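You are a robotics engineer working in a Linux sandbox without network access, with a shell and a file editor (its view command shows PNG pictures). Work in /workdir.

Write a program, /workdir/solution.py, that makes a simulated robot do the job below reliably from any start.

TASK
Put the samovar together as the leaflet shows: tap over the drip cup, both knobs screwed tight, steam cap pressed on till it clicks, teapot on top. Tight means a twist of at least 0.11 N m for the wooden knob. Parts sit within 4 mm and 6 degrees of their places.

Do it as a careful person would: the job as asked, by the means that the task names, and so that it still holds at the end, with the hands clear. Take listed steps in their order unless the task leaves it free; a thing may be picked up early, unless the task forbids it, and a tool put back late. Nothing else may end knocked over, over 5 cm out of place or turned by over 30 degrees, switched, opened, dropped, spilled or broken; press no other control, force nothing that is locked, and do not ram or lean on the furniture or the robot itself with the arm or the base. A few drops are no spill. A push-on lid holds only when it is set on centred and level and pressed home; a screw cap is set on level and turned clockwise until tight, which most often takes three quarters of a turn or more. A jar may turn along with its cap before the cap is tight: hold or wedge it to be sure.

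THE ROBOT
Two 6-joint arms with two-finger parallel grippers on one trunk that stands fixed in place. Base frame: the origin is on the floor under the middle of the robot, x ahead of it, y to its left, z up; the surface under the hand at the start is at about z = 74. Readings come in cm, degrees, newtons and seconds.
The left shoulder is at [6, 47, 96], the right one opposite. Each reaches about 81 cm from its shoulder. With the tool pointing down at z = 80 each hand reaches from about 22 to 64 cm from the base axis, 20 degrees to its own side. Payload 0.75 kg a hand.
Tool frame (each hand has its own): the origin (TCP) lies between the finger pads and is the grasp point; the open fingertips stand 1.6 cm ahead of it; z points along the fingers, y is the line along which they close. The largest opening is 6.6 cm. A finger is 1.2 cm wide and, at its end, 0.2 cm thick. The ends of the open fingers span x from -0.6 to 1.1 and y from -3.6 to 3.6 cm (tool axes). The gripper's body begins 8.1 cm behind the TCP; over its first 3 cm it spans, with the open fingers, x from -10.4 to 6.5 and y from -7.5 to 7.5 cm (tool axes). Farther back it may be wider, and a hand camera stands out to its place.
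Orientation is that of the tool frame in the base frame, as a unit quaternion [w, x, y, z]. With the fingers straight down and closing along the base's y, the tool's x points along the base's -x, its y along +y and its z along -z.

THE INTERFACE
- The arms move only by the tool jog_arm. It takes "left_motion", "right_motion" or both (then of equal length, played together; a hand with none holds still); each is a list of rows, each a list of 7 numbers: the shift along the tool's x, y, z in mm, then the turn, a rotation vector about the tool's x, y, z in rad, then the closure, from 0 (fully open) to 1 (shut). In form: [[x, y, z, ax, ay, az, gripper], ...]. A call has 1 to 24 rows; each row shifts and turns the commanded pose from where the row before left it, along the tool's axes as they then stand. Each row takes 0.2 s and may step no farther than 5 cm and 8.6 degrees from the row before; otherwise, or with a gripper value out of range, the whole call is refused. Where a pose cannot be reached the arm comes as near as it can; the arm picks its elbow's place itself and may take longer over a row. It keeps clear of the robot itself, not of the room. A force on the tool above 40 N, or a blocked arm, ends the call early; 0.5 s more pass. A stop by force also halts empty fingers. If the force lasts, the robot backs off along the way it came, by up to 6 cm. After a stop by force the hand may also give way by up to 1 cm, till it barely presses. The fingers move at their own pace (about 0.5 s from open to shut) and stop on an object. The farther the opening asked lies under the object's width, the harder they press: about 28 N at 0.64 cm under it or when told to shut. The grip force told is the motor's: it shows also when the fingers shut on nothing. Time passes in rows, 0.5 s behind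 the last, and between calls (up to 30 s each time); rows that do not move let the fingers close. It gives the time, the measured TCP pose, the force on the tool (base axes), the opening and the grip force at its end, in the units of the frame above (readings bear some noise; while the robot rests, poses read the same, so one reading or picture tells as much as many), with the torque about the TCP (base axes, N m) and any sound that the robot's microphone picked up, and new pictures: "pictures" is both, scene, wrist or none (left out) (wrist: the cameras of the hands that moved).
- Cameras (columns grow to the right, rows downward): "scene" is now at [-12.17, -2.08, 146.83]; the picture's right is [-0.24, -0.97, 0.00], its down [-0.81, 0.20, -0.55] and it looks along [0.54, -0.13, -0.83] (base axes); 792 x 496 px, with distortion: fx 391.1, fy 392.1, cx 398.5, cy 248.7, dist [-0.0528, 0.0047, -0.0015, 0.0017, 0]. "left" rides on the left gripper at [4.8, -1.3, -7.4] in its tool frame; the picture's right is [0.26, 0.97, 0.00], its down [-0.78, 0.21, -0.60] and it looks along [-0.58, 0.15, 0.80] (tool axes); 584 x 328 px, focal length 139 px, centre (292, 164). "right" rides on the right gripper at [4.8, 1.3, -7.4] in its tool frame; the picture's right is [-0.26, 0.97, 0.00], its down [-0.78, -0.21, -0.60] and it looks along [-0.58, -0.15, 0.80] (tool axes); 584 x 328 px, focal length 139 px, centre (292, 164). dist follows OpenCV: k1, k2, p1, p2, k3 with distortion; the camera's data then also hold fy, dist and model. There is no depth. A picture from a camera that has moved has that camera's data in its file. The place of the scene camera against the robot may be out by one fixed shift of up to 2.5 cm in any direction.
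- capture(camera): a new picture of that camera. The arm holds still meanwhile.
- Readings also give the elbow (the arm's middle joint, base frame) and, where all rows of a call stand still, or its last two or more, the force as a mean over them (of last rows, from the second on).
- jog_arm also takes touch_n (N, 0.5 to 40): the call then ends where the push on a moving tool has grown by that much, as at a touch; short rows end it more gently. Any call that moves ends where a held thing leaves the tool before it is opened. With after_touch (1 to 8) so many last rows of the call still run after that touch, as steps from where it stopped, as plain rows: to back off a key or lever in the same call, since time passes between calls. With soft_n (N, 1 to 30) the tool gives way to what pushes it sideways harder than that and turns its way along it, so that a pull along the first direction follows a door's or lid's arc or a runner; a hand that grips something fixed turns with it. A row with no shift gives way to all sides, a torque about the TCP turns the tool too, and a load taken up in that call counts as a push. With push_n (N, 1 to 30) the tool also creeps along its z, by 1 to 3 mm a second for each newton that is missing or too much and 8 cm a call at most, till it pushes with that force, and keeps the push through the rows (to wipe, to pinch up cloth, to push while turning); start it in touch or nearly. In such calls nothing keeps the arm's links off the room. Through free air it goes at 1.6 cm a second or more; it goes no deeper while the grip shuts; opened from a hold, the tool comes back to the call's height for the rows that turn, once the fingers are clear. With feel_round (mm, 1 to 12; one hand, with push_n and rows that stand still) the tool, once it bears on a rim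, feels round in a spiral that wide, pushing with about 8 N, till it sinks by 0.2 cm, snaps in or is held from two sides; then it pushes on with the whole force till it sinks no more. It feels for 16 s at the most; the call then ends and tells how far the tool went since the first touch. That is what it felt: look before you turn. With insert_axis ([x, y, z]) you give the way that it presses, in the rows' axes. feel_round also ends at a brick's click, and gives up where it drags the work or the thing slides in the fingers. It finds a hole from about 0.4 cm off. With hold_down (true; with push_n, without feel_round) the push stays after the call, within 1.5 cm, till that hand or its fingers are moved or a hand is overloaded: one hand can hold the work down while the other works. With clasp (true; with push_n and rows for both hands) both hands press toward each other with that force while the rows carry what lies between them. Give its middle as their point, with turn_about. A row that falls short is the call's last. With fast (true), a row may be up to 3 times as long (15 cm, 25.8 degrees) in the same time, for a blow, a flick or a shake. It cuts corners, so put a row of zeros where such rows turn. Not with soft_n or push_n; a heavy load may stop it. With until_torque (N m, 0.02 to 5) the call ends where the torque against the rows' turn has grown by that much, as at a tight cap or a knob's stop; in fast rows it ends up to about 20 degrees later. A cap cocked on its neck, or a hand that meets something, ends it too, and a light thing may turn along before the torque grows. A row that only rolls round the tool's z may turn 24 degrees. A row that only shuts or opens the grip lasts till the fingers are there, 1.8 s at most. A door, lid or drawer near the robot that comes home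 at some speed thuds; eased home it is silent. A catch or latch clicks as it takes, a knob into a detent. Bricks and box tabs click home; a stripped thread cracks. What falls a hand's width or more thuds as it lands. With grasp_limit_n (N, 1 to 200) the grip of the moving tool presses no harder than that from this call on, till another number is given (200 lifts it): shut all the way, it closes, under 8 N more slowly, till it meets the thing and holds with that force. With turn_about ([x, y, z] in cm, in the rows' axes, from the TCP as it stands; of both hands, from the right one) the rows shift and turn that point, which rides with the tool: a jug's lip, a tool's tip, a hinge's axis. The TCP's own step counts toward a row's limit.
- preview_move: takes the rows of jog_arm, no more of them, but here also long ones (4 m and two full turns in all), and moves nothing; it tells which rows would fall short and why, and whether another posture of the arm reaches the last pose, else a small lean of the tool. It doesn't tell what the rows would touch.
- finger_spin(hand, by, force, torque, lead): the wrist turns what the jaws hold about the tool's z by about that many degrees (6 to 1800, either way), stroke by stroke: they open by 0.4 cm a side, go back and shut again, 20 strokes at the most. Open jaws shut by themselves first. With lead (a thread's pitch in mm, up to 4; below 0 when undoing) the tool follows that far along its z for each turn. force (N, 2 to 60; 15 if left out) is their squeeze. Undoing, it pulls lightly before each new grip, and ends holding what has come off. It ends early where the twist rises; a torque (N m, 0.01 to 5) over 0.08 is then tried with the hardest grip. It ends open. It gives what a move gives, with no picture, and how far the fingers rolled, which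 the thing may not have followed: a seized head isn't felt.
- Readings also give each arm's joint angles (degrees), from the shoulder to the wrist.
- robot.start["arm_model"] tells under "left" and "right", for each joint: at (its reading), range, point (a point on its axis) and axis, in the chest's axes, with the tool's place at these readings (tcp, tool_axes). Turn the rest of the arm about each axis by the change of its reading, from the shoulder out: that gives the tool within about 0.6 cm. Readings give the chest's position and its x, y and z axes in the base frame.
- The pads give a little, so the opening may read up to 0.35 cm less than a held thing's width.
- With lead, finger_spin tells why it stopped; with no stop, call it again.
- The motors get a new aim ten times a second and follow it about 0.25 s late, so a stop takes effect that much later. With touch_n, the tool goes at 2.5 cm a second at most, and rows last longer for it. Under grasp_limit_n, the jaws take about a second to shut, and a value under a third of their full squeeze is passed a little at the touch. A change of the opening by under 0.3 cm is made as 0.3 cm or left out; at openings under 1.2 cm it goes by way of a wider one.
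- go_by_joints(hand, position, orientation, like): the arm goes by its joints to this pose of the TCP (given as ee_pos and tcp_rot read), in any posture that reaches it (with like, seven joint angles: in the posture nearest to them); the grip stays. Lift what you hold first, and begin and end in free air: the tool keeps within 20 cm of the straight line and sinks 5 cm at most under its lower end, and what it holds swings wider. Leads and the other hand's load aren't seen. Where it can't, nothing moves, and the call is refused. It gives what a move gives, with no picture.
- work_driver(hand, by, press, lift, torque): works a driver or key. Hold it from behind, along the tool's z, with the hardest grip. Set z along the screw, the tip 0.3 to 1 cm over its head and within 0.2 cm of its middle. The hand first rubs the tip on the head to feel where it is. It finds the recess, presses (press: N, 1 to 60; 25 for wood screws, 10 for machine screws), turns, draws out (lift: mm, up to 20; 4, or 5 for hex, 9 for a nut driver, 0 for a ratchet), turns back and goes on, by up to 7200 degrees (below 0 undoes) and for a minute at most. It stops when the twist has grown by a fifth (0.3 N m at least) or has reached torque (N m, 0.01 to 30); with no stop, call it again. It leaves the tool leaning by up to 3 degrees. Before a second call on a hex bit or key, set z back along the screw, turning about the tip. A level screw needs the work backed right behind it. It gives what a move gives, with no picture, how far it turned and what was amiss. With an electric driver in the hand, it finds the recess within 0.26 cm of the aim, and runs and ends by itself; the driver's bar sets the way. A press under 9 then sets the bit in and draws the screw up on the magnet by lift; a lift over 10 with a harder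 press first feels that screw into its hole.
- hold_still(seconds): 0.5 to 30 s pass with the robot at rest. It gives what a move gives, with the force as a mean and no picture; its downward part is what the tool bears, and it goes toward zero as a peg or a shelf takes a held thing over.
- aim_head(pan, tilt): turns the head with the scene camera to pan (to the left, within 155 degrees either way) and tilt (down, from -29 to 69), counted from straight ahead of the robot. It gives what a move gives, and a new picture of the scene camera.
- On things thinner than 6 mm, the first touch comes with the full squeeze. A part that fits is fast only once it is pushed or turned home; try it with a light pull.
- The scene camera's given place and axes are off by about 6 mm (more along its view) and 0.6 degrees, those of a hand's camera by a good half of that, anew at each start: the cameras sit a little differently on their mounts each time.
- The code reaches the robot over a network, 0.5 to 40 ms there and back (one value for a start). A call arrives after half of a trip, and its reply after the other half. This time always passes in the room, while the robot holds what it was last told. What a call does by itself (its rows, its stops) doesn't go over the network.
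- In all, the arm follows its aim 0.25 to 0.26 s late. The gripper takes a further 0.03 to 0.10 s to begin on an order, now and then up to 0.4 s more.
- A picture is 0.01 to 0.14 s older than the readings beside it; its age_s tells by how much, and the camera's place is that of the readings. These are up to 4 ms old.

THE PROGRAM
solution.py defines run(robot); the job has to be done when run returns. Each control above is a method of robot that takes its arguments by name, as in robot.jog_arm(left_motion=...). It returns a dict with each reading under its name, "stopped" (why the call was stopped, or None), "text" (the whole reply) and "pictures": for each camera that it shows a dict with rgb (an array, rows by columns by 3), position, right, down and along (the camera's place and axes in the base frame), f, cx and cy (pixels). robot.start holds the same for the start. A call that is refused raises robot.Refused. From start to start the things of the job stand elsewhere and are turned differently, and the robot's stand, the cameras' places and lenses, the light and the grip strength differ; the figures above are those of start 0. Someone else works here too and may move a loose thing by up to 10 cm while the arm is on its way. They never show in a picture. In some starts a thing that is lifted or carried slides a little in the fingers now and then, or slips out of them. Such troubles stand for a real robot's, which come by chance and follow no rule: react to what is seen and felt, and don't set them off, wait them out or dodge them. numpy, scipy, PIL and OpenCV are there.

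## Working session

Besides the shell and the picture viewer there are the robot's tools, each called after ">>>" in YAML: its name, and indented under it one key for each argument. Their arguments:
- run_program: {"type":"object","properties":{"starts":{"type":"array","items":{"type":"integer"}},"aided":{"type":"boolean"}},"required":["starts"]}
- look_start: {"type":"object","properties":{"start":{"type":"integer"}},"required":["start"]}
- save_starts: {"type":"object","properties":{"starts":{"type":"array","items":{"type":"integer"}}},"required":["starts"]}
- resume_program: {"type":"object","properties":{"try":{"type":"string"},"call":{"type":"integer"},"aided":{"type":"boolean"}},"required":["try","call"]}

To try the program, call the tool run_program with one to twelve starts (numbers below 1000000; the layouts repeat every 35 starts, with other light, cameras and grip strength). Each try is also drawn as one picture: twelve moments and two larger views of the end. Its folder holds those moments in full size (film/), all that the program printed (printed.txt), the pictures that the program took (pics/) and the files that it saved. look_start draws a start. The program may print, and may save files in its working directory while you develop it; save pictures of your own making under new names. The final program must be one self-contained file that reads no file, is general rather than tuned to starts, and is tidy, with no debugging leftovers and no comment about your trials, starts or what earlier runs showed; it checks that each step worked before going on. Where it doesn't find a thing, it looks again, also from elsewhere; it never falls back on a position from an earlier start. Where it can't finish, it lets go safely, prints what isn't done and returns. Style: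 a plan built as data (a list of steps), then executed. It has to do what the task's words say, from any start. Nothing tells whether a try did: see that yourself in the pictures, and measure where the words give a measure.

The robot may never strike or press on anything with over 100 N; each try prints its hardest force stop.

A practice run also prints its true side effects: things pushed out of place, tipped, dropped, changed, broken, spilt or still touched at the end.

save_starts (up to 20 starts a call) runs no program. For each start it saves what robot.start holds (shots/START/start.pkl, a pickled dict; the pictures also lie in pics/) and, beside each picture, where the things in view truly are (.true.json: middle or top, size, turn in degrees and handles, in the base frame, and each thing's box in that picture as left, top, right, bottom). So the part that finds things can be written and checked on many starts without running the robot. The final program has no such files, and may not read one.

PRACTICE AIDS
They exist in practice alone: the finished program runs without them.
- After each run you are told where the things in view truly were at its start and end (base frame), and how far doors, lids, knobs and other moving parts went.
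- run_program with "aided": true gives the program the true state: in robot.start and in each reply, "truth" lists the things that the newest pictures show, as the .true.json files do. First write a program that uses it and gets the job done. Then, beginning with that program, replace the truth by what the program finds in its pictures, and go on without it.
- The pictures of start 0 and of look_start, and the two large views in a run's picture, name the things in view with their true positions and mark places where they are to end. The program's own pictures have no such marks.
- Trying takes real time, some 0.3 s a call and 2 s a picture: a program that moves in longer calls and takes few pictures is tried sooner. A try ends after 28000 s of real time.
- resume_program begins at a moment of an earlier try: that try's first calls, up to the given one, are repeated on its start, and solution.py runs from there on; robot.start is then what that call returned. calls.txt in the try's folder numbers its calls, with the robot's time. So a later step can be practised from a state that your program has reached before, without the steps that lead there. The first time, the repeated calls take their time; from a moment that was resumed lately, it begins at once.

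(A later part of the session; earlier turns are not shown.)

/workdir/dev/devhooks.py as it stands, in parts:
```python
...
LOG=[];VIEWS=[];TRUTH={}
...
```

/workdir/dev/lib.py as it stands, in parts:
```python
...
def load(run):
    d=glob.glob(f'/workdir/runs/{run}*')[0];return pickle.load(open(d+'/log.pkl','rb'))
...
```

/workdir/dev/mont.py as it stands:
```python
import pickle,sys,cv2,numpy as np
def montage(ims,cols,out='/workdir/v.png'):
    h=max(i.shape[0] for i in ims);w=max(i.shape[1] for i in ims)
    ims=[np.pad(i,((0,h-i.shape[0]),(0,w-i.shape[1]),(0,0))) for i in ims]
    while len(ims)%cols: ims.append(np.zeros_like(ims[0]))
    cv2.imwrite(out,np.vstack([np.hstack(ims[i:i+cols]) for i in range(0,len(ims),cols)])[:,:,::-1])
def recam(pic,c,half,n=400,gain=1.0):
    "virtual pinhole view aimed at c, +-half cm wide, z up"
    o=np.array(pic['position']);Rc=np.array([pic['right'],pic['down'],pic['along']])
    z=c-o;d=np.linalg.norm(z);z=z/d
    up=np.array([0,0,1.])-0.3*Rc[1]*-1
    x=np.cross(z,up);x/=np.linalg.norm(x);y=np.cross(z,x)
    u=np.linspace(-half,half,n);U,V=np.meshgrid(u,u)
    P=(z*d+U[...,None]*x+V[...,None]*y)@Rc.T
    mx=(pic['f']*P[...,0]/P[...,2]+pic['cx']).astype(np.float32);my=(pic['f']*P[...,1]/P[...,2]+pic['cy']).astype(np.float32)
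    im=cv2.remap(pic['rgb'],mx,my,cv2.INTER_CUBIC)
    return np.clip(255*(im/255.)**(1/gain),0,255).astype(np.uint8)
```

```bash
cd /workdir/dev; cat src/85_planner.py src/75_grips.py src/78_plan.py
```

```text
# ---------------------------------------------------------------- planner
# A hold is a hand with one of a part's grips. Costs tell how awkward a hold is; inf where it can't be had.

Leg = namedtuple('Leg', 'cost hand grips grip goal final')
NO_LEG = Leg(np.inf, *[None] * 5)
RELAY_COST = 4.
RELAY_WEIGHTS = {'urn': 3, 'tap key': 2, 'ring lid': 1.5}
HANDOVER_WEIGHTS = {'urn': 5, 'first knob': .8, 'second knob': .8}
STUD_REACH, EASY_REACH = 54., 61.
PLACES = np.random.default_rng(0).uniform((22, -56, -180), (60, 56, 180), (1800, 3))


def reach_costs(hand, tools, rise, opening, load):
    """For an arm that comes straight down to each tool pose."""
    balls, tilts = hand_balls(opening), np.degrees(np.arccos(np.clip(-tools[..., 2, 2], -1, 1)))
    handy = (abs(tools[..., 2, 1]) < .14) & (tilts < 60)
    handy[handy] = (tools[handy][:, 2, :3] @ balls[:, :3].T - balls[:, 3]).min(1, initial=0) + tools[handy][:, 2, 3] > TABLE + .05
    joints = solve(hand, np.array([tools[handy], raised(tools[handy], rise)]))
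    slack = leeway(joints).min(0)
    costs = np.full(tilts.shape, np.inf)
    costs[handy] = (np.where(slack > 3, 2.5 * np.exp(-slack / 7), np.inf) + .5 * (tilts[handy] / 40) ** 2
                    + .2 * (joints[0, :, 3] / 45) ** 2)
    if load > HEAVY:
        excess = torques(hand, joints[0], load)[:, 1] - MOST_TORQUE
        costs[handy] += np.where(excess < 0, 3 * np.exp(excess / .4), np.inf)
    return costs


def room_costs(hand, tools, rise, opening, things):
    """For the open hand that comes straight down to each tool pose among things."""
    joints = solve(hand, np.array([raised(tools, height) for height in np.linspace(0, rise, 3)]))
    points, radii = arm_balls(hand, joints, hand_balls(opening))
    gaps = clearance(points, radii, things, False, 2.5).min(0)
    return np.where((gaps > .1) & (clearance(points[0], radii, []) > .05), 3 * np.exp(-gaps / .6), np.inf)


def swing_costs(hand, tools, others):
    """A slanted hand that rolls far between two poses tilts its load on the way, and a heavy one swings in the fingers."""
    roll = solve(hand, tools)[..., 3::2].sum(-1) - solve(hand, others)[..., 3::2].sum(-1)
    tilts = np.degrees(np.arccos(np.clip(-tools[..., 2, 2], -1, 1)))
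    return np.where(tilts * (1 - np.cos(np.radians(roll) / 2)) > 13, np.inf, 0)


def heavy(name):
    return PARTS[name].grips[0].load > HEAVY


def carrying_costs(name, poses, other):
    """The costs by pose and hold of carrying a part between each pose and the other one."""
    if not heavy(name):
        return np.zeros((len(poses), 1))
    return np.hstack([swing_costs(hand, poses[:, None] @ grips.tools, other @ grips.tools)
                      for hand, grips in itertools.product(HANDS, PARTS[name].grips)])


def holds(name):
    return [(hand, grips, tool) for hand in HANDS for grips in PARTS[name].grips for tool in grips.tools]


def holding_costs(name, poses, things=None, rise=0., most_load=np.inf):
    """The costs by the part's pose, its turn and the hold. Without things, only the reach counts."""
    turned, tables = poses[:, None] @ turn(Z, PARTS[name].turns), []
    for hand, grips in itertools.product(HANDS, PARTS[name].grips):
        tools, height = turned[:, :, None] @ grips.tools, max(rise, grips.rise)
        costs = reach_costs(hand, tools, height, grips.opening, min(grips.load, most_load))
        if things is not None and np.isfinite(costs).any():
            costs[np.isfinite(costs)] += room_costs(hand, tools[np.isfinite(costs)], height, grips.opening, things)
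        tables.append(costs + grips.drawback)
    return np.concatenate(tables, -1)


def seating_costs(name, seat, things):
    costs = holding_costs(name, seat[None], things, STEPS[name].depth + 2.5)[0]
    if STEPS[name].finish == 'screw':
        costs[:, [tool[2, 2] > -.999 for _, _, tool in holds(name)]] = np.inf
    return costs


def cheapest_route(stops, ends):
    """The cost, the first hold and the rows of the cheapest way on from row 0.

    For each place, stops holds the costs by hold, and ends the cost of going from there straight to the seat.
    """
    worth = ends
    for _ in range(3):
        arrivals = stops + RELAY_COST + worth[:, None]
        departures = stops + arrivals[1:].min(0)
        worth = np.minimum(ends, departures.min(1))
    rows = [0]
    while worth[rows[-1]] < ends[rows[-1]]:
        rows.append(1 + arrivals[1:, departures[rows[-1]].argmin()].argmin())
    return worth[0], departures[0].argmin(), rows


def make_leg(name, cost, hold, picks, puts, goal, final):
    """The leg with this hold, turned as suits best at its two ends."""
    hand, grips, tool = holds(name)[hold]
    first, last = (PARTS[name].turns[costs[:, hold].argmin()] for costs in (picks, puts))
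    return Leg(cost, hand, grips, turn(Z, first) @ tool, goal @ turn(Z, last - first), final)


def slid(start, end, shares):
    step = between(start, end) * [1, 1, 0, 0, 0, 1]
    return np.array([nudge(start, step * share) for share in shares])


def gaps_to(name, poses, things, enough=4.):
    """How near a part would come to things in each of these poses."""
    balls = shape_balls(PARTS[name].shape)
    return clearance(apply(poses, balls[:, :3]), balls[:, 3], things, False, enough)


def stacked(name, site):
    """Where a part ends if the foot stands at site."""
    step = STEPS[name]
    return site if step.onto is None else stacked(step.onto, site) @ shift(step.seat)


class Planner(Surveyor):
    """Chooses where the samovar is built, and how each part gets there."""

    def __init__(self, robot):
        super().__init__(robot)
        self.site, self.done = None, []

    def loose(self):
        return [name for name in STEPS if name not in self.done]

    def seat(self, name):
        """Where a part is to end, reckoned from what is in place under it."""
        step = STEPS[name]
        if step.onto is None:
            return self.site
        return (self.belief.pose(step.onto) if step.onto in self.done else self.seat(step.onto)) @ shift(step.seat)

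    def foot_astray(self):
        """Whether the foot, set up but not yet under the urn, has left its site."""
        if 'foot' not in self.done or 'urn' in self.belief.riders('foot'):
            return False
        moved = between(self.site, self.belief.pose('foot'))
        return 'foot' not in self.known or norm(moved[:2]) > 2 or abs(moved[5]) > np.radians(10)

    def standing_costs(self, name, poses):
        """A part's base has to be on the table, and the rest of it had better be over it."""
        points = shape_balls(PARTS[name].shape)[:, :3]
        base, whole = (apply(poses, some[cv2.convexHull(np.float32(some[:, :2]), returnPoints=False)[:, 0]])
                       for some in (points[points[:, 1] > -6.5], points))
        firm, ahead = self.table_margins(base) > 1, whole[..., 0].min(-1) - PLATFORM_FRONT
        costs = .4 * np.maximum(-self.table_margins(whole), 0) + np.maximum(2 - ahead, 0)
        return np.where(firm & (ahead > 1), costs, np.inf)

    def sliding_costs(self, name, goals, room):
        """What it takes to slide a part to each goal and to clear so much room round it."""
        paths = np.array([slid(self.belief.pose(name), goal, np.linspace(.1, 1, 8)) for goal in goals])
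        costs = self.standing_costs(name, paths[:, 2:]).max(1)
        costs[norm(goals - self.belief.pose(name), axis=(1, 2)) < .01] = 0
        for other, (shape, pose) in zip(self.known, self.things()):
            if other not in (name, *self.belief.riders(name)):
                swept = gaps_to(name, paths, [(shape, pose)]).min(1) < 1.5
                covered = norm(goals[:, :2, 3] - pose[:2, 3], axis=1) < room + shape.radius
                weight = RELAY_WEIGHTS.get(other, 1) if other in self.loose() else 20
                costs += RELAY_COST * weight * (swept | covered & (other not in ('ash pan', 'grate', 'urn', 'leaflet'))) * (shape is not KNOB)
        return costs

    def building_cost(self, site, picks):
        """What it takes to bring all parts onto a foot at this site."""
        cost, things = 0, self.things(STEPS) + [(FOOT, site)]
        for name in self.loose()[1:]:
            puts = seating_costs(name, stacked(name, site), things).min(0)
            own_side = np.repeat(np.isfinite(picks[name]).reshape(2, -1).any(1), len(puts) // 2)
            relay = RELAY_COST * (RELAY_WEIGHTS.get(name, 1) + ~own_side * HANDOVER_WEIGHTS.get(name, .2)) + min(picks[name].min(), 5)
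            cost += (np.minimum(picks[name], relay) + puts).min()
            things = things + [(PARTS[name].shape, stacked(name, site))]
            if np.isinf(cost):
                break
        return cost

    def pair_knobs(self, site):
        """Give each knob the stud on its side."""
        knobs = [step.part for step in PLAN if step.finish == 'screw' and step.part in self.loose()]
        sides = np.array([(self.belief.pose(name)[1, 3], stacked(name, site)[1, 3]) for name in knobs])
        if len(knobs) == 2 and np.diff(sides, axis=0).prod() < 0:
            self.belief.swap(*knobs)

    def choose_site(self):
        """Choose the place for the foot at which all can be done with the least ado. False: it stands there."""
        start = self.belief.pose('foot')
        grid = np.array(list(itertools.product(np.arange(27, 52.), np.arange(-24, 25., 2), range(-165, 166, 15))))
        sites = np.vstack([start[None], placed_at(grid + [0, 0, heading(start[:3, 0])], UPRIGHT)])
        shoulders = np.array([SHOULDERS[hand][:2] for hand in HANDS])
        reaches = norm(apply(sites, np.c_[STUDS + [SOCKET], [0] * 3])[..., None, :2] - shoulders, axis=-1).min(-1)
        effort = np.r_[0, 5 + norm(grid[:, :2] - start[:2, 3], axis=1) / 10 + abs(grid[:, 2]) / 9]
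        effort += np.exp((reaches - STUD_REACH - [0, 0, 4]) / .7).sum(1)
        guess = self.standing_costs('foot', sites)
        for name in self.loose()[1:]:
            shoulder = shoulders[norm(shoulders - self.belief.pose(name)[:2, 3], axis=1).argmin()]
            excess = norm(sites[:, :2, 3] - shoulder, axis=1) - EASY_REACH + 4 * (name == 'urn')
            guess += np.clip(excess / 2, 0, RELAY_COST) * RELAY_WEIGHTS.get(name, 1)
        best = np.union1d(np.argsort(effort + guess)[:400], 0)
        guess[best] -= self.standing_costs('foot', sites[best]).clip(0, 99)
        effort[best] += self.sliding_costs('foot', sites[best], 13)
        self.pair_knobs(start)
        picks = {name: holding_costs(name, self.lifting_place(name)[None], self.things(STEPS))[0].min(0) for name in STEPS}
        costs = {}
        for k in [0, *best[np.argsort((effort + guess)[best])][:60]]:
            if len(costs) < 14 or np.isinf(min(costs.values())):
                costs[k] = effort[k] + self.building_cost(sites[k], picks)
        if np.isinf(min(costs.values())):
            raise Trouble('no place on the table is fit to build on')
        self.site = sites[min(costs, key=costs.get)]
        self.pair_knobs(self.site)
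        return min(costs, key=costs.get) > 0

    def lifting_place(self, name):
        """Where a part is best lifted from: where it stands or, for a heavy one that is too far out, a place nearby."""
        start = self.belief.pose(name)
        if not heavy(name):
            return start
        steps = np.array([(0, 0, 0)] + list(itertools.product(range(-12, 1, 2), range(-8, 9, 2), [0])))
        goals = np.array([shift(step) @ start for step in steps])
        costs = holding_costs(name, goals).min((1, 2))
        costs[1:] += 2 + norm(steps[1:], axis=1) / 10 + self.sliding_costs(name, goals[1:], -np.inf)
        return goals[costs.argmin()]

    def spots(self, name):
        """Free places on the table for a part, upright or no farther from that than it is now, and what speaks against each."""
        pose = self.belief.pose(name)
        poses = placed_at(PLACES, UPRIGHT)
        for k, rest in enumerate(rest for rest in PARTS[name].rests + PARTS[name].falls if 0 < lean(rest) < lean(pose) + 10):
            poses[k::3] = placed_at(PLACES[k::3], rest)
        margins = self.table_margins(apply(poses, shape_balls(PARTS[name].shape)[:, :3]))
        gaps = gaps_to(name, poses, self.things([name]), 8)
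        costs = 2 * np.exp(-gaps / 3) + 3 * np.exp(-margins / 7) + norm(poses[:, :3, 3] - pose[:3, 3], axis=1) / 150
        free = np.flatnonzero(np.minimum(gaps, margins) > 2)[:400]
        return poses[free], costs[free]

    def next_leg(self, name, without=(), keep_clear=()):
        """The first leg of the cheapest way to a part's seat.

        The last leg is planned for the time when the part's turn comes, and starts outside keep_clear.
        """
        earlier = list(itertools.takewhile(lambda other: other != name, self.loose()))
        built = [(PARTS[other].shape, self.seat(other)) for other in earlier]
        now, then = self.things([name, *without]), self.things([name, *without, *earlier]) + built
        puts = seating_costs(name, self.seat(name), self.things(self.loose()) + built if earlier else now)

        def last_legs(poses, costs):
            gaps = gaps_to(name, poses, built + list(keep_clear))[:, None]
            crowding = np.where(gaps > 1.2, 3 * np.exp((1.2 - gaps) / .7), np.inf)
            return costs.min(1) + carrying_costs(name, poses, self.seat(name)) + puts.min(0) + crowding

        start = self.belief.pose(name)[None]
        picks = holding_costs(name, start, then)
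        direct = last_legs(start, picks).min()
        last = make_leg(name, direct, last_legs(start, picks).argmin(), picks[0], puts, self.seat(name), True)
        if direct < RELAY_COST + puts.min() + 2 or np.isinf(puts.min()):
            return last if np.isfinite(direct) else NO_LEG
        spots, drawbacks = self.spots(name)
        spots, drawbacks = np.vstack([start, spots]), np.r_[0, drawbacks]
        stops = holding_costs(name, spots) + drawbacks[:, None, None] / 2
        ends, unsure, rows = last_legs(spots, stops).min(1), set(range(len(spots))), [0]
        swings = carrying_costs(name, spots, start)
        while unsure & set(rows):
            for row in unsure & set(rows):
                stops[row] = holding_costs(name, spots[row, None], now)[0] + drawbacks[row] / 2
                ends[row] = last_legs(spots[row, None], holding_costs(name, spots[row, None], then) + drawbacks[row] / 2).min()
                unsure.remove(row)
            cost, hold, rows = cheapest_route(stops.min(1) + swings, ends)
        if len(rows) > 1:
            return make_leg(name, cost, hold, stops[0], stops[rows[1]], spots[rows[1]], False)
        return last if np.isfinite(direct) else NO_LEG

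    def slide_leg(self, name, goal, without=()):
        """The leg that slides a part as far toward a goal as one grip allows."""
        start, around = self.belief.pose(name), self.things([name, *without])
        for share in (1, .7, .5, .3):
            path = slid(start, goal, np.linspace(0, share, 5))
            worst = holding_costs(name, path, around, most_load=HEAVY).max(0)
            if worst.min() < 6:
                break
        return make_leg(name, worst.min(), worst.min(0).argmin(), worst, worst, path[-1], share == 1)

    def leg_aside(self, name, leg):
        """The leg to a free place on the table for a part that is in the hand."""
        spots, costs = self.spots(name)
        tools = spots @ leg.grip
        costs += reach_costs(leg.hand, tools, leg.grips.rise, leg.grips.opening, leg.grips.load)
        if heavy(name):
            costs += swing_costs(leg.hand, tools, self.arms[leg.hand].tool)
        near = np.isfinite(costs)
        if near.any():
            costs[near] += room_costs(leg.hand, tools[near], leg.grips.rise, leg.grips.opening, self.things([name]))
        if np.isinf(costs.min(initial=np.inf)):
            raise Trouble(f'no room to put the {name} down')
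        return leg._replace(goal=spots[costs.argmin()], final=False)

    def blocker(self, name, plan):
        """A loose part that has to go before plan(without) finds a leg for this one, if there is any."""
        here = self.belief.pose(name)[:3, 3]
        others = sorted(set(self.loose()) - {name, 'foot'},
                        key=lambda other: norm(self.belief.pose(other)[:3, 3] - here) - PARTS[other].shape.radius)
        for count, other in enumerate(others[:4], 1):
            if np.isfinite(plan(others[:count]).cost):
                return other
        return None
# ---------------------------------------------------------------- grips

Grips = namedtuple('Grips', 'tools width opening rise load drawback')
ANY_TURN, ONE_WAY, UPRIGHT = tuple(range(0, 360, 15)), (0,), shift(0, 0, TABLE)
FLATS = ANY_TURN[1::2]  # the round parts have twelve sides, and keep their turn only in a grip on two of these
NO_LIFTING = 99.  # the load of a grip that serves only to slide or turn a part
# turns: those that leave the part as it was; rests: the ways in which it may be laid out; falls: those in which it may land
Part = namedtuple('Part', 'shape tone turns grips rests falls', defaults=[[UPRIGHT], []])


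def grips(shape, places, width, opening, azimuths=ONE_WAY, tilts=(0, 10, 20, 30, 40, 48, 54), load=0., pad=PAD, drawback=0., headroom=3.5):
    """Tool poses in a part's frame that put the pads on both sides of a place, along its y, and clear the part."""
    tilts = sorted({sign * tilt for tilt in tilts for sign in (1, -1)})
    tools = np.array([turn(Z, azimuth) @ place @ turn(Y, tilt) @ DOWN @ shift(-pad)
                      for place in places for azimuth in azimuths for tilt in tilts])
    balls = hand_balls(opening)
    tools = tools[clearance(apply(tools, balls[:, :3]), balls[:, 3], [(shape, np.eye(4))], False) > .02]
    return Grips(tools, width, opening, shape.height - places[0][2, 3] + headroom, load, drawback)


def across(shape, z, width, opening, **options):
    return grips(shape, [shift(0, 0, z)], width, opening, **options)


def on_wall(shape, radius, z, width, opening, **options):
    return grips(shape, [shift(0, radius, z), shift(0, -radius, z)], width, opening, **options)


def lying(height, axis, tilt):
    return shift(0, 0, TABLE + height) @ turn(axis, tilt)


ALL_ROUND = (0, 15, 35, 45, 55, 70, 90, 110, 125, 135, 143)
KNOB_PART = Part(KNOB, 'brown', ANY_TURN, [
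    across(KNOB, 2.3, 2.5, 4.4, tilts=ALL_ROUND, pad=PAD * Z),
    grips(KNOB, [shift(0, 0, 1.8) @ turn(X, side) for side in (90, -90)], 3.6, 5.4, tilts=(0,), pad=.9 * Z)],
    rests=[UPRIGHT, lying(1.26, Y, 92)])
KEY_PART = Part(KEY, 'brass', (0, 180), [
    across(KEY, 4.6, .54, 2.8, tilts=(0, 10, 20, 30, 40, 48, 54, 75)),
    across(KEY, 4.5, 3.2, 5., azimuths=(90,), tilts=(48, 54, 100), pad=np.array([.3, 0, 1.25]), drawback=4.)],
    falls=[lying(1.35, X, 99.5), lying(.44, Y, 75)])
CAP_PART = Part(CAP, 'brass', ANY_TURN, [across(CAP, 1.2, 1.9, 3.8, tilts=(0, 10, 20, 30, 40, 48, 54, 70, 90, 110, 135))],
                falls=[lying(.94, Y, 89), lying(1.79, Y, 135.5)])
PARTS = {
    'leaflet': Part(LEAFLET, 'white', ONE_WAY, []),
    'urn': Part(URN, 'brass', ONE_WAY, [across(URN, 15.8, 4.8, WIDEST, azimuths=FLATS, load=6.8),
                                        across(URN, 17.2, 4.8, WIDEST, azimuths=FLATS, tilts=(0, 15, 30), load=NO_LIFTING)]),
    'foot': Part(FOOT, 'brass', ONE_WAY, [on_wall(FOOT, 3.9, 5.1, .6, 2.6, azimuths=FLATS, load=3.),
                                          on_wall(FOOT, 3.9, 5.8, .6, 2.6, azimuths=FLATS, load=3., drawback=2.)]),
    'ring lid': Part(LID, 'brass', ONE_WAY, [across(LID, 2.25, 5.8, WIDEST, azimuths=FLATS, load=2., headroom=5.)]),
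    'teapot': Part(TEAPOT, 'white', ONE_WAY, [across(TEAPOT, 7.8, 5.45, WIDEST, azimuths=FLATS, load=1.5)]),
    'crown': Part(CROWN, 'brass', ANY_TURN, [on_wall(CROWN, 4.15, 4.3, .25, 2., load=.8)]),
    'key block': Part(BLOCK, 'wood', (0, 180), []),
    'grate': Part(GRATE, 'black', ANY_TURN, [across(GRATE, 1.7, 1.2, 3., load=.8)]),
    'teapot lid': Part(TEAPOT_LID, 'white', ANY_TURN, [across(TEAPOT_LID, 2.5, 1.56, 3.4)]),
    'ash pan': Part(PAN, 'steel', ANY_TURN, [across(PAN, 1.4, 1.1, 2.4, tilts=(0, 8, 16)), across(PAN, 1.3, 5.2, WIDEST)]),
    'tap key': KEY_PART,
    'first knob': KNOB_PART,
    'second knob': KNOB_PART,
    'steam cap': CAP_PART,
}
# ---------------------------------------------------------------- the plan
# Each step: a part, what it goes onto, its seat there, how deep it sinks from the first touch
# to the seat, how it is left there, and the parts that this may shift, which are checked again afterwards.

Step = namedtuple('Step', 'part onto seat depth finish disturbs', defaults=[()])
BODY = ('urn', 'tap key', 'ring lid')

PLAN = [
    Step('foot', None, (0, 0, 0), 0., 'slide'),
    Step('ash pan', 'foot', (0, 0, 2.2), 4., 'rest'),
    Step('grate', 'foot', (0, 0, 4.4), 1.8, 'rest'),
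    Step('urn', 'foot', (0, 0, 5.4), .8, 'rest'),
    Step('tap key', 'urn', (*SOCKET, 4.15), 2.35, 'drop'),
    Step('ring lid', 'urn', (0, 0, 12.4), 5., 'rest', BODY),
    Step('first knob', 'ring lid', (*STUDS[0], 1.), .8, 'screw', BODY),
    Step('second knob', 'ring lid', (*STUDS[1], 1.), .8, 'screw', BODY),
    Step('steam cap', 'ring lid', (*NIPPLE, 1.), .85, 'press', BODY),
    Step('crown', 'ring lid', (0, 0, 3.4), 2., 'rest'),
    Step('teapot', 'crown', (0, 0, 3.19), 1.3, 'centre'),
    Step('teapot lid', 'teapot', (0, 0, 7.3), .6, 'rest', ('teapot',)),
]
STEPS = {step.part: step for step in PLAN}
```

```bash
cd /workdir/dev; cat src/55_hand.py src/65_room.py src/88_approach.py; cat devhooks.py main.py
```

```text
# ---------------------------------------------------------------- the hand
# A finger's y is counted from its pad.

TABLE, WIDEST = 74., 6.6
PAD = np.array([.15, 0, .8])
FINGER_SECTIONS = [(1.45, -.35, .7, .3), (1., -.5, .8, .5), (.4, -.75, .95, .75), (-.4, -1, 1.15, 1.1),
                   (-1.5, -1.4, 1.4, 1.5), (-2.9, -1.9, 1.7, 2), (-4.7, -2.6, 2.7, 2.6), (-6.8, -2.6, 2.6, 2.6)]
FINGER_HULLS = [[(x, y, z) for z, xs, ys in part for x in xs for y in ys] for part in (
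    [(1.65, (-.35, .7), (0, .3)), (-3.6, (-2.2, 1.85), (.4, 2.2))],
    [(-3.6, (-2.2, 1.85), (.4, 2.2)), (-4.6, (-2.7, 2.8), (.5, 2.7)), (-7, (-2.8, 2.6), (.5, 2.7))])]


def finger_shape(hand):
    """The edges that the open fingers show to their hand's camera."""
    edges = []
    for side in (1, -1):
        lines = [((-.42, .07, 1.3), (-2.64, .67, -5), (-1, -1, 0)), ((.71, .43, 1.45), (1.25, 1.33, -.9), (1, 1, .5))]
        if side == (1 if hand == 'left' else -1):
            lines.append(((.4, -.02, 1.58), (-.25, .03, 1.68), (0, -1, 1)))
        for start, end, outward in np.array(lines):
            start, end = (np.array([start, end]) + Y * WIDEST / 2) * [1, side, 1]
            edges.append(line(start, end, outward * [1, side, 1], DARK, pitch=.15))
    return Shape(0, edges, [(0, 0, WIDEST / 2, 0, 0)])


def hand_balls(opening):
    """Balls (x, y, z, radius) in the tool's frame that cover the fingers and the gripper."""
    balls = [(x, side * (opening + thick) / 2, z, thick / 2) for z, back, front, thick in FINGER_SECTIONS
             for x in np.linspace(back + thick / 2, front - thick / 2, 3) for side in (1, -1)]
    balls += [(x, y, -10, 2.4) for x in (-8.5, -5.3, -2, 1.3, 4.6) for y in (-5.8, -2, 2, 5.8)]
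    return np.array(balls + [(4.8, 0, -8.2, 2.6), (0, 0, -14, 5), (0, 0, -19, 5)])


def arm_balls(hand, joints, balls):
    """Middles and radii of the balls that ride on the tool and of those that cover the forearm."""
    frames = chain(hand, joints)
    forearm = apply(frames[2], np.outer(np.linspace(0, FOREARM, 7), Z))
    return np.concatenate([apply(frames[-1], balls[:, :3]), forearm], -2), np.r_[balls[:, 3], [5] * 7]
# ---------------------------------------------------------------- room

PLATFORM_FRONT, PLATFORM_TOP = 18., 83.3
MOST_TORQUE = 10.55  # N m with which the shoulder still lifts


def shape_gaps(shape, points):
    """Distances from points in a shape's own frame to its solid."""
    x, y, radius, bottom, top, bore = shape.solid.T
    reach = np.hypot(points[..., :1] - x, points[..., 1:2] - y)
    out = np.maximum(reach - radius, bore - reach)
    up = np.maximum(points[..., 2:] - top, bottom - points[..., 2:])
    return np.where((out > 0) & (up > 0), np.hypot(out, up), np.maximum(out, up)).min(-1)


def shape_balls(shape):
    """Balls on the rims and walls of a shape's drums."""
    return np.array([(x + (radius - .2) * np.cos(angle), y + (radius - .2) * np.sin(angle), z, .2)
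                     for x, y, radius, bottom, top, _ in shape.solid
                     for angle in np.linspace(0, 2 * np.pi, int(3 + 2.5 * radius), endpoint=False)
                     for z in np.linspace(bottom + .2, top - .2, int(1.7 + (top - bottom) / 3))])


def clearance(points, radii, things, fixtures=True, enough=4.):
    """The least gap from each set of balls to things (shape, pose) and to the table and the robot's platform."""
    gaps = np.full(points.shape[:-1], 99.)
    if fixtures:
        ahead, above = points[..., 0] - PLATFORM_FRONT, points[..., 2] - PLATFORM_TOP
        gaps = np.minimum(points[..., 2] - TABLE, np.maximum(ahead, above))
    for shape, pose in things:
        middle = pose[:3, 3] + pose[:3, 2] * shape.height / 2
        near = norm(points - middle, axis=-1) < np.hypot(shape.radius, shape.height / 2) + radii + enough
        if near.any():
            gaps[near] = np.minimum(gaps[near], shape_gaps(shape, apply(inv(pose), points[near])))
    return np.minimum((gaps - radii).min(-1), enough)


class Route:
    """Ways for an arm, with the balls and the load (N) on its tool, from one set of joint angles to another among things.

    A way is a list of stretches, each a row of joint angles that the arm passes without a halt.
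    """

    def __init__(self, hand, start, goal, balls, load, things):
        self.hand, self.start, self.goal, self.balls, self.load, self.things = hand, start, goal, balls, load, things
        self.ends = chain(hand, np.array([start, goal]))[-1]
        self.end_gaps = clearance(*arm_balls(hand, np.array([start, goal]), balls), things, enough=2.5) - .3
        self.shortfalls = {}

    def needed(self, joints):
        """The gap to keep; less near an end that has less."""
        distances = norm(chain(self.hand, joints)[-1][..., None, :3, 3] - self.ends[:, :3, 3], axis=-1)
        return np.minimum((self.end_gaps + .3 * distances).min(-1), 2.5)

    def shortfall(self, start, end):
        key = start.tobytes() + end.tobytes()
        if key not in self.shortfalls:
            joints = np.linspace(start, end, int(abs((end - start) * JOINT_SWEEP).sum() / 1.5) + 2)
            self.shortfalls[key] = (self.needed(joints) - clearance(*arm_balls(self.hand, joints, self.balls), self.things)).max(initial=0)
        return self.shortfalls[key]

    def short_way(self):
        """The shortest clear way with at most one corner over each end; None if there is none."""
        def corners(tool):
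            inward = unit((SHOULDERS[self.hand] - tool[:3, 3]) * [1, 1, 0])
            tools = [shift(inward * back + Z * up) @ tool for up in (0, 4, 8, 13, 19, 26) for back in (0, 4, 10, 18)]
            return [[]] + [[corner] for corner in solve(self.hand, np.array(tools[1:])) if leeway(corner) > -3]

        paths = [[self.start, *first, *second, self.goal] for first, second in itertools.product(*map(corners, self.ends))]
        paths.sort(key=lambda path: norm(np.diff(path, axis=0) * JOINT_SWEEP, axis=1).sum() + 3 * len(path))
        best, least = None, .7
        for path in paths:
            legs = list(zip(path, path[1:]))
            if least and all(self.shortfall(*leg) < least for leg in legs[::2] + legs[1::2]):
                best, least = [np.linspace(*leg, 9) for leg in legs], max(self.shortfall(*leg) for leg in legs)
        return best

    def safe_way(self, risk):
        """The clear way with the least risk, which is told for tool poses; if it can, it keeps the load from tipping."""
        steps = strides(chain(self.hand, np.linspace(self.start, self.goal, 9))[-1])
        shares = np.linspace(0, 1, int(max(norm(steps[:, :2].sum(0)) / 3, norm(steps[:, 3:], axis=1).sum() / .2)) + 3)
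        first, last = self.ends
        *_, sine, cosine = Rotation.from_matrix(last[:3, :3] @ first[:3, :3].T).as_quat()
        twist = np.degrees(steps[:, 5].sum())
        twist += wrap(np.degrees(2 * np.arctan2(sine, cosine)) - twist)
        tipping = between(first, turn(Z, -twist) @ last)
        level = np.array([turn(Z, twist * share) @ nudge(first, tipping * share) for share in shares])
        for tools in (level, chain(self.hand, np.linspace(self.start, self.goal, len(shares)))[-1]):
            path = self.thread(tools, risk)
            if len(path) and all(self.shortfall(*leg) < .7 for leg in zip(path, path[1:])):
                say('  safe way', tools is level)  #dev
                return [path]
        say('  NO safe way')  #dev
        return None

    def thread(self, tools, risk):
        """The joint angles of the cheapest way through a grid of places round the straight line, with the tool turned as in tools."""
        first, last = self.ends[:, :3, 3]
        count = int(abs(last[2] - first[2]) / 3) + 2
        levels = np.sort(np.r_[np.linspace(first[2], last[2], count), max(first[2], last[2]) + np.arange(3, 19, 3)])
        sideways = np.outer(np.arange(-15, 16, 3), turn(Z, heading(last - first))[:3, 1])
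        grid = np.tile(tools[:, None, None], (1, len(sideways), len(levels), 1, 1))
        grid[..., :3, 3] = np.linspace(first, last, len(tools))[:, None, None] + sideways[:, None]
        grid[..., 2, 3] = levels
        joints = solve(self.hand, grid)
        costs = np.ravel([risk(poses) + self.crowding(angles) for poses, angles in zip(grid, joints)])
        cells, joints = np.indices(grid.shape[:3]).reshape(3, -1).T, joints.reshape(-1, 6)
        pairs = cKDTree(cells).query_pairs(1.8, output_type='ndarray')
        pairs = pairs[np.isfinite(costs[pairs]).all(1) & (np.ptp(joints[pairs], axis=1).max(1) < 40)]
        graph = csr_matrix((costs[pairs].sum(1) * norm(np.ptp(cells[pairs], axis=1), axis=1), pairs.T), (len(costs),) * 2)
        source, target = (norm(grid - end, axis=(-1, -2)).argmin() for end in self.ends)
        onward, nodes = csgraph.dijkstra(graph, False, target, True)[1], [source]
        while onward[nodes[-1]] >= 0:
            nodes.append(onward[nodes[-1]])
        path = joints[nodes]
        path[1:-1] = (path[:-2] + 2 * path[1:-1] + path[2:]) / 4
        return path if len(path) > 1 else []

    def crowding(self, joints):
        """What speaks against these joint angles for their nearness to things, to the joints' limits and to the shoulder's."""
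        balls, needed, slack = arm_balls(self.hand, joints, self.balls), self.needed(joints), leeway(joints)
        spare, ends = clearance(*balls, self.things, False, 6) - needed, np.array([self.start, self.goal])
        strength = torques(self.hand, ends, self.load)[:, 1].max(initial=MOST_TORQUE) - torques(self.hand, joints, self.load)[..., 1]
        free = (spare > 0) & (clearance(*balls, []) > needed - .4) & (slack > leeway(ends).min(initial=0) - 3) & (strength > -.05)
        return np.where(free, 12 * np.exp(-spare.clip(0) / 1.2) + 3 * np.exp(-slack.clip(0) / 5) + 3 * np.exp(-strength.clip(0) / .3), np.inf)
# ---------------------------------------------------------------- approach

POKES = np.array([(0, 0)] * 2 + [turn(Z, angle)[:2, 0] * .27 for angle in (0, 180, 60, 240, 120, 300)]
                 + [turn(Z, angle)[:2, 0] * .48 for angle in range(30, 390, 60)])
THREAD, PITCH = .6, .1  # cm that a knob goes down while it is screwed on, and in one turn
SUNK = .11  # cm by which a knob on its stud lies lower than on the stud's tip


class Approach:
    """A held part on its way down into a seat that is depth deep, at a place in the frame of what it goes onto."""

    def __init__(self, rig, hand, name, onto, place, depth):
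        self.rig, self.belief, self.arm = rig, rig.belief, rig.arms[hand]
        self.name, self.onto, self.place, self.depth = name, onto, place, depth

    @property
    def goal(self):
        return self.belief.pose(self.onto) @ self.place

    @property
    def height(self):
        return self.belief.pose(self.name)[2, 3] - self.goal[2, 3]

    def tool(self, height, aside=(0, 0)):
        """The tool's pose that has the part so high over its goal."""
        return shift(aside, height) @ self.goal @ inv(self.belief.offsets[self.name])

    def settle(self, tool, across, up):
        self.arm.settle(tool, self.belief.offsets[self.name][:3, 3], across, up)
        say('  settled', between(self.goal, self.belief.pose(self.name)) * [1, 1, 1, 57, 57, 57], true_gap(self.rig, self.name))  #dev

    def watch(self, creep):
        """Look; on the way to a seat, insist that both the part and the foot are where they are believed."""
        shows = self.rig.watch(self.arm.hand, self.name, creep)
        if self.onto and not shows:
            raise Trouble(f'the {self.name} does not hang as it was taken')
        if self.onto and self.rig.foot_astray():
            raise Trouble('the foot has moved')

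    def hover(self):
        self.arm.glide(self.tool(self.depth + 1))
        self.watch(.03)

    def aim(self, aside=(0, 0), across=.07):
        """Come to where a dip leads to the seat's mouth, or so far aside from it."""
        start = self.arm.before_dip(self.tool(self.depth - .12, aside), .62)
        self.arm.glide(start)
        self.settle(start, across, .2)

    def poke(self, aside):
        """Let the part down till it is just inside the seat, or on its rim."""
        self.aim(aside)
        self.arm.dip(self.height - self.depth + .5)
        say('  poke', aside, between(self.goal, self.belief.pose(self.name)) * [1, 1, 1, 57, 57, 57], true_gap(self.rig, self.name))  #dev

    def find_mouth(self):
        """Poke round about till the part sinks past the rim; returns how far aside that was."""
        for count, aside in enumerate(POKES):
            if count % 3 == 0:
                self.hover()
            self.poke(aside)
            say(f'  sunk {self.depth - self.height:.2f}')  #dev
            if self.depth - self.height > min(.33, .55 * self.depth):
                return aside
        raise Trouble(f'the {self.name} does not go in')

    def insert(self):
        """Lower the part till it is nearly home; a ledge on the way is taken as a second mouth."""
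        for _ in range(2):
            aside = self.find_mouth()
            for _ in range(int(2.5 * self.depth)):
                if self.height > .85:
                    self.arm.glide(self.tool(max(self.height - .7, .5), aside), free=False)
            if self.height < 1:
                return
            self.depth = self.height
        raise Trouble(f'the {self.name} sticks')

    def set_down(self, height, centred):
        """Bring the part to so high over its goal; where its seat will not centre it, the arm has to."""
        if self.depth:
            self.insert()
        else:
            self.hover()
            self.aim(across=.3)
        if self.onto and PARTS[self.name].shape.radius > SMALL:
            self.watch(.03)
            if lean(inv(self.goal) @ self.belief.pose(self.name)) > 6 or self.height > 1.2:
                raise Trouble(f'the {self.name} has caught on its seat')
        if centred:
            self.settle(self.tool(height), .07, .1)
        else:
            self.arm.dip(self.height - height, resistance=3)

    def hooked(self):
        """Whether the lid comes along when the knob is lifted a little; if so, both are set down again."""
        lid, down = self.belief.pose(self.onto), self.arm.tool
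        self.arm.glide(raised(down, .9), free=False)
        picture = self.rig.picture(self.arm.hand)
        lifted = refine(picture, LID, raised(lid, .2), lid, spread(.2, .4, 3, 2), self.rig.things([self.onto]))[0]
        say('  hooked?', ((lifted - lid) @ self.place)[2, 3], self.arm.tool[2, 3] - down[2, 3], true_gap(self.rig, self.onto))  #dev
        if ((lifted - lid) @ self.place)[2, 3] < .35:
            return False
        self.arm.glide(raised(down, -.1), free=False)
        return True

    def catch_thread(self):
        """Set a knob on its stud. It is on if it sinks deeper than it did beside the hole, or if it holds the lid."""
        self.hover()
        sideways, outward = unit(self.arm.tool[:2, 1]), self.goal[:2, 3] - self.belief.pose(self.onto)[:2, 3]
        self.poke(np.copysign(.6, sideways @ outward) * sideways)
        self.belief.gauge(self.name, self.onto, self.belief.pose(self.name)[:3, 3], Z, self.depth - self.height, .02)
        on_tip = self.arm.joints
        for aside in POKES:
            if self.hooked():
                return
            self.hover()
            self.poke(aside)
            say(f'  sunk {self.belief.tool(self.arm.hand, on_tip)[0][2, 3] - self.arm.tool[2, 3]:.2f}')  #dev
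            if self.belief.tool(self.arm.hand, on_tip)[0][2, 3] - self.arm.tool[2, 3] > SUNK:
                return
        raise Trouble(f'the {self.name} does not find its stud')
import pickle,sys,traceback
np.set_printoptions(precision=2,suppress=True,linewidth=200)
LOG=[];VIEWS=[];TRUTH={}
TN={'samovar foot':'foot','ash pan':'ash pan','iron grate':'grate','samovar urn':'urn','tap key':'tap key','ring lid':'ring lid','wooden knob':'knob','steam cap':'steam cap','samovar crown':'crown','small teapot':'teapot','small teapot lid':'teapot lid','key block':'key block'}
TOFF={'foot':[0,5.9,0],'urn':[0,3.8,0],'teapot':[-.1,0,0]}
TH={'foot':6.2,'ash pan':2,'grate':2.8,'urn':17.8,'tap key':6.3,'ring lid':3.4,'knob':3.6,'steam cap':2.1,'crown':4.5,'teapot':7.9,'teapot lid':3.3,'key block':2.2}
def say(*a):
    with open('say.txt','a') as f: print(f'[{len(LOG)}]',*a,file=f)
def tpose(t):
    n=TN[t['name']]
    if t['tilt']>45: return shift(t['centre'])@turn(Z,t['yaw'])@turn(Y,t['tilt'])@shift(0,0,-TH[n]/2)
    return shift(t['centre'])@turn(Z,t['yaw'])@shift(TOFF.get(n,[0,0,0]))@shift(0,0,-TH[n]/2)
def record(rig,control,arguments):
    r=rig.reply;LOG.append((control,arguments if control!='jog_arm' else None,{**{k:v for k,v in r.items() if k!='arm_model'},'aims':{h:a.aim for h,a in getattr(rig,'arms',{}).items()}}))
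    if r['stopped']: say('STOPPED',control,r['stopped'])
    for l in r['text'].split('\n'):
        if 'sound' in l or 'hear' in l or 'microphone' in l: say('SOUND',l)
def record_shot(rig,shot):
    rig.reply={**rig.reply,**shot};record(rig,'capture',None)
def true_of(rig,name):
    n='knob' if 'knob' in name else name
    c=[t for t in rig.reply.get('truth',[]) if TN.get(t['name'])==n]
    if c: return min(c,key=lambda t:norm(tpose(t)[:3,3]-rig.belief.pose(name)[:3,3]))
def overlay(p,shape,pose,n=300,screens=()):
    half=max(shape.radius,shape.height/2)*1.15+.8
    c=pose[:3,3]+pose[:3,2]*shape.height*.6;o=p.pose[:3,3]
    z=unit(c-o);d=norm(c-o);x=unit(np.cross(p.pose[:3,1],z));y=np.cross(z,x)
    u=np.linspace(-half,half,n);U,V=np.meshgrid(u,u)
    im=cv2.remap(p.rgb,p.project(c+U[...,None]*x+V[...,None]*y).astype(np.float32),None,cv2.INTER_CUBIC)
    im=np.clip(255*(np.maximum(im,0)/255)**.75,0,255).astype(np.uint8)
    P,px,nr,ti=placed_marks(p,shape,pose,screens)
    if len(P):
        off,pl=edge_offsets(p,px,nr,ti,1.5,.7)
        for Q,a,b in zip(P-o,off,pl):
            uv=(np.array([Q@x,Q@y])/(Q@z)*d/half+1)*(n-1)/2
            cv2.circle(im,tuple(np.rint(np.clip(uv,-999,999)*4).astype(int)),5,(0,0,255) if b>.3 and abs(a)<.7 else (255,0,0),-1,cv2.LINE_AA,2)
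    return im
def trace_spot(rig,picture,camera,name,shape,screens,pose,step,share,seen,count,surprise,good):
    t=true_of(rig,name) if name not in HANDS else None
    d=norm(pose[:3,3]-picture.pose[:3,3])
    say('    spot',name.ljust(11),'ok ' if good else 'BAD',f'd{d:.0f} sh{share:.2f} n{seen}/{count} sur{surprise:.1f}',step[:3],np.degrees(step[3:]).round(1),'' if t is None else f"true-fit {tpose(t)[:3,3]-pose[:3,3]} yaw {wrap(t['yaw']-heading(pose[:3,0])):.0f} tilt {t['tilt']}")
    VIEWS.append((len(LOG),name,camera,picture.pose.copy(),pose.copy(),[(n,rig.belief.pose(n)) for n in rig.known if n!=name],good,share))
def dump():
    pickle.dump((LOG,VIEWS),open('log.pkl','wb'))
def true_gap(w,name):
    t=true_of(w,name)
    if not t: return ''
    return f"TRUE z {t['foot_top_z']} c {t['centre']} tilt {t['tilt']} yaw {t['yaw']} belief-err {w.belief.pose(name)[:3,3]-tpose(t)[:3,3]}"
def checkpoint(w,step):
    say('STEP',step.part,'t',w.reply['time'])
    st={k:v for k,v in w.__dict__.items() if k not in ('robot','arms','reply')}
    arms={h:{k:v for k,v in a.__dict__.items() if k not in ('call','belief')} for h,a in w.arms.items()}
    with open(f'ck{len(LOG)}.pkl','wb') as f: pickle.dump(({**st,'belief':w.belief.__dict__,'held':None},arms,step.part),f)
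def restore(robot,path):
    st,arms,part=pickle.loads(path);w=Builder.__new__(Builder);w.__dict__.update(st);w.belief=Belief.__new__(Belief);w.belief.__dict__.update(st['belief'])
    w.__dict__.setdefault('handled',set(PARTS))
    w.robot,w.reply=robot,robot.start;w.arms={h:Arm(h,w.call,w.belief) for h in HANDS}
    for h in HANDS: w.arms[h].__dict__.update(arms[h])
    return w,part
_run=run
def run(robot):
    try:
        if globals().get('CK'):
            w,part=restore(robot,CK)
            for step in PLAN[list(STEPS).index(part):list(STEPS).index(globals().get('LAST','teapot lid'))+1]:
                if not w.attempt(step): break
            w.withdraw()
        else:
            if globals().get('LAST'): del PLAN[list(STEPS).index(LAST)+1:]
            _run(robot)
    except Exception as e:
        say(traceback.format_exc());print('ERR',repr(e))
    dump()
```

```bash
cd /workdir/dev; cat lib.py | head -40; ls /workdir | head -50; ls /workdir/*/ | grep -c 036; cat > oor.py <<'E'
import pickle,sys,glob,re
for d in sorted(glob.glob('/workdir/*/03[456]_start*')):
    try: LOG,V=pickle.load(open(d+'/log.pkl','rb'))
    except Exception as e: print(d,e);continue
    out=[]
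    for i,(c,a,r) in enumerate(LOG):
        if c=='capture': continue
        ks=[k for k in r if 'reach' in k]
        if ks or 'out of reach' in r['text']:
            l=[l for l in r['text'].split('\n') if 'out of reach' in l]
            out.append((i+1,ks,l[0][:260] if l else ''))
    print(d[-13:],len(LOG),len(out))
    for o in out[:4]: print('    ',o)
E
python3 oor.py
```

```text
import glob,sys
for f in sorted(glob.glob('/workdir/dev/src/*.py'))+['/workdir/dev/devhooks.py']: exec(compile(open(f).read(),f,'exec'))
from mont import montage
def say(*a): pass
SH={n:(KNOB if n=='knob' else PARTS[n].shape) for n in TN.values()}
def load(run):
    d=glob.glob(f'/workdir/runs/{run}*')[0];return pickle.load(open(d+'/log.pkl','rb'))
def mask(p,tool,w):
    for hull, side in itertools.product(FINGER_HULLS, (1, -1)):
        c=apply(tool,(np.array(hull)+Y*w/2)*[1,side,1]);cv2.fillConvexPoly(p.free,cv2.convexHull(np.clip(p.project(c),-3e3,3e3).astype(np.int32)),0)
    p.free=cv2.erode(p.free,np.ones((5,5)));p.free[285:]=0
def truecam(r,h,P0,mount,skip=()):
    p=Picture(r['pictures'][h],P0.copy());mask(p,P0@inv(mount),r[h+'_width'])
    A=[(SH[TN[t['name']]],tpose(t),t) for t in r['truth'] if t['name'] in TN]
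    T=[(s,g) for s,g,t in A if t['tilt'] in (0,92) and norm(g[:3,3]-P0[:3,3])<60 and TN[t['name']] not in skip]
    def marks():
        L=[placed_marks(p,s,g,[(a,b) for a,b,_ in A if b is not g]) for s,g in T];return [np.concatenate(x) for x in zip(*L)]
    if not T or len(marks()[0])<60: return None
    for reach,blur in ((9,2.5),(7,2.),(5,1.5),(4,1.5),(3,1.),(2,.7),(1.5,.7),(1.5,.7)):
        P,px,nr,ti=marks();off,pl=edge_offsets(p,px,nr,ti,reach,blur);J=-pixel_slopes(p,P,nr,p.pose[:3,3]);e=off*.4
        for _ in range(5):
            w=pl/(1+(e/(.3*reach))**2)**2;H=J.T*w@J+np.diag([1,1,1,300,300,300]);d=np.linalg.solve(H,J.T*w@off);e=off-J@d
        p.pose=nudge(p.pose,d)
    return p.pose,(pl*np.exp(-(e/.8)**2)).mean(),len(P),H
def mounts(LOGV,start):
    r=pickle.load(open(f'/workdir/shots/{start%35}/start.pkl','rb'))
    M={}
    for i,name,camera,cp,pose,_,_,_ in LOGV:
        if name in HANDS: M[name]=inv(pose)@cp
    return M
dev
k0.py
pics
runs
shots
solution.py
start0
tab.py
v.png
12
/034_start157 431 0
/034_start160 905 0
/034_start161 783 0
/034_start162 845 0
/034_start163 806 0
/034_start164 864 0
/034_start165 878 0
/034_start166 931 0
/034_start167 819 0
/034_start168 927 0
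/034_start169 623 0
/034_start170 842 0
/035_start171 453 0
/035_start172 1017 0
/035_start174 855 0
/035_start175 938 0
/035_start176 344 0
/035_start178 1066 0
/035_start179 855 0
/035_start180 954 0
/035_start181 1120 0
/035_start183 365 0
/035_start187 892 0
/035_start192 276 0
/036_start171 438 0
/036_start176 330 0
/036_start177 871 0
/036_start181 611 0
/036_start182 835 0
/036_start183 925 0
/036_start184 137 31
     (81, ['right hand out of reach, approached as far as the arm can'], "right hand out of reach, approached as far as the arm can: row 3 (row 3: the arm would meet the robot's body; short by 0.9 cm and 0.0 degrees)")
     (83, ['right hand out of reach, approached as far as the arm can'], "right hand out of reach, approached as far as the arm can: row 1 (row 1: the arm would meet the robot's body; short by 1.4 cm and 0.0 degrees)")
     (84, ['right hand out of reach, approached as far as the arm can'], "right hand out of reach, approached as far as the arm can: row 1 (row 1: the arm would meet the robot's body; short by 1.4 cm and 0.0 degrees)")
     (85, ['right hand out of reach, approached as far as the arm can'], "right hand out of reach, approached as far as the arm can: row 1 (row 1: the arm would meet the robot's body; short by 1.4 cm and 0.0 degrees)")
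/036_start185 848 0
/036_start186 920 0
/036_start192 963 0
/036_start193 1411 0
/036_start194 714 0
```

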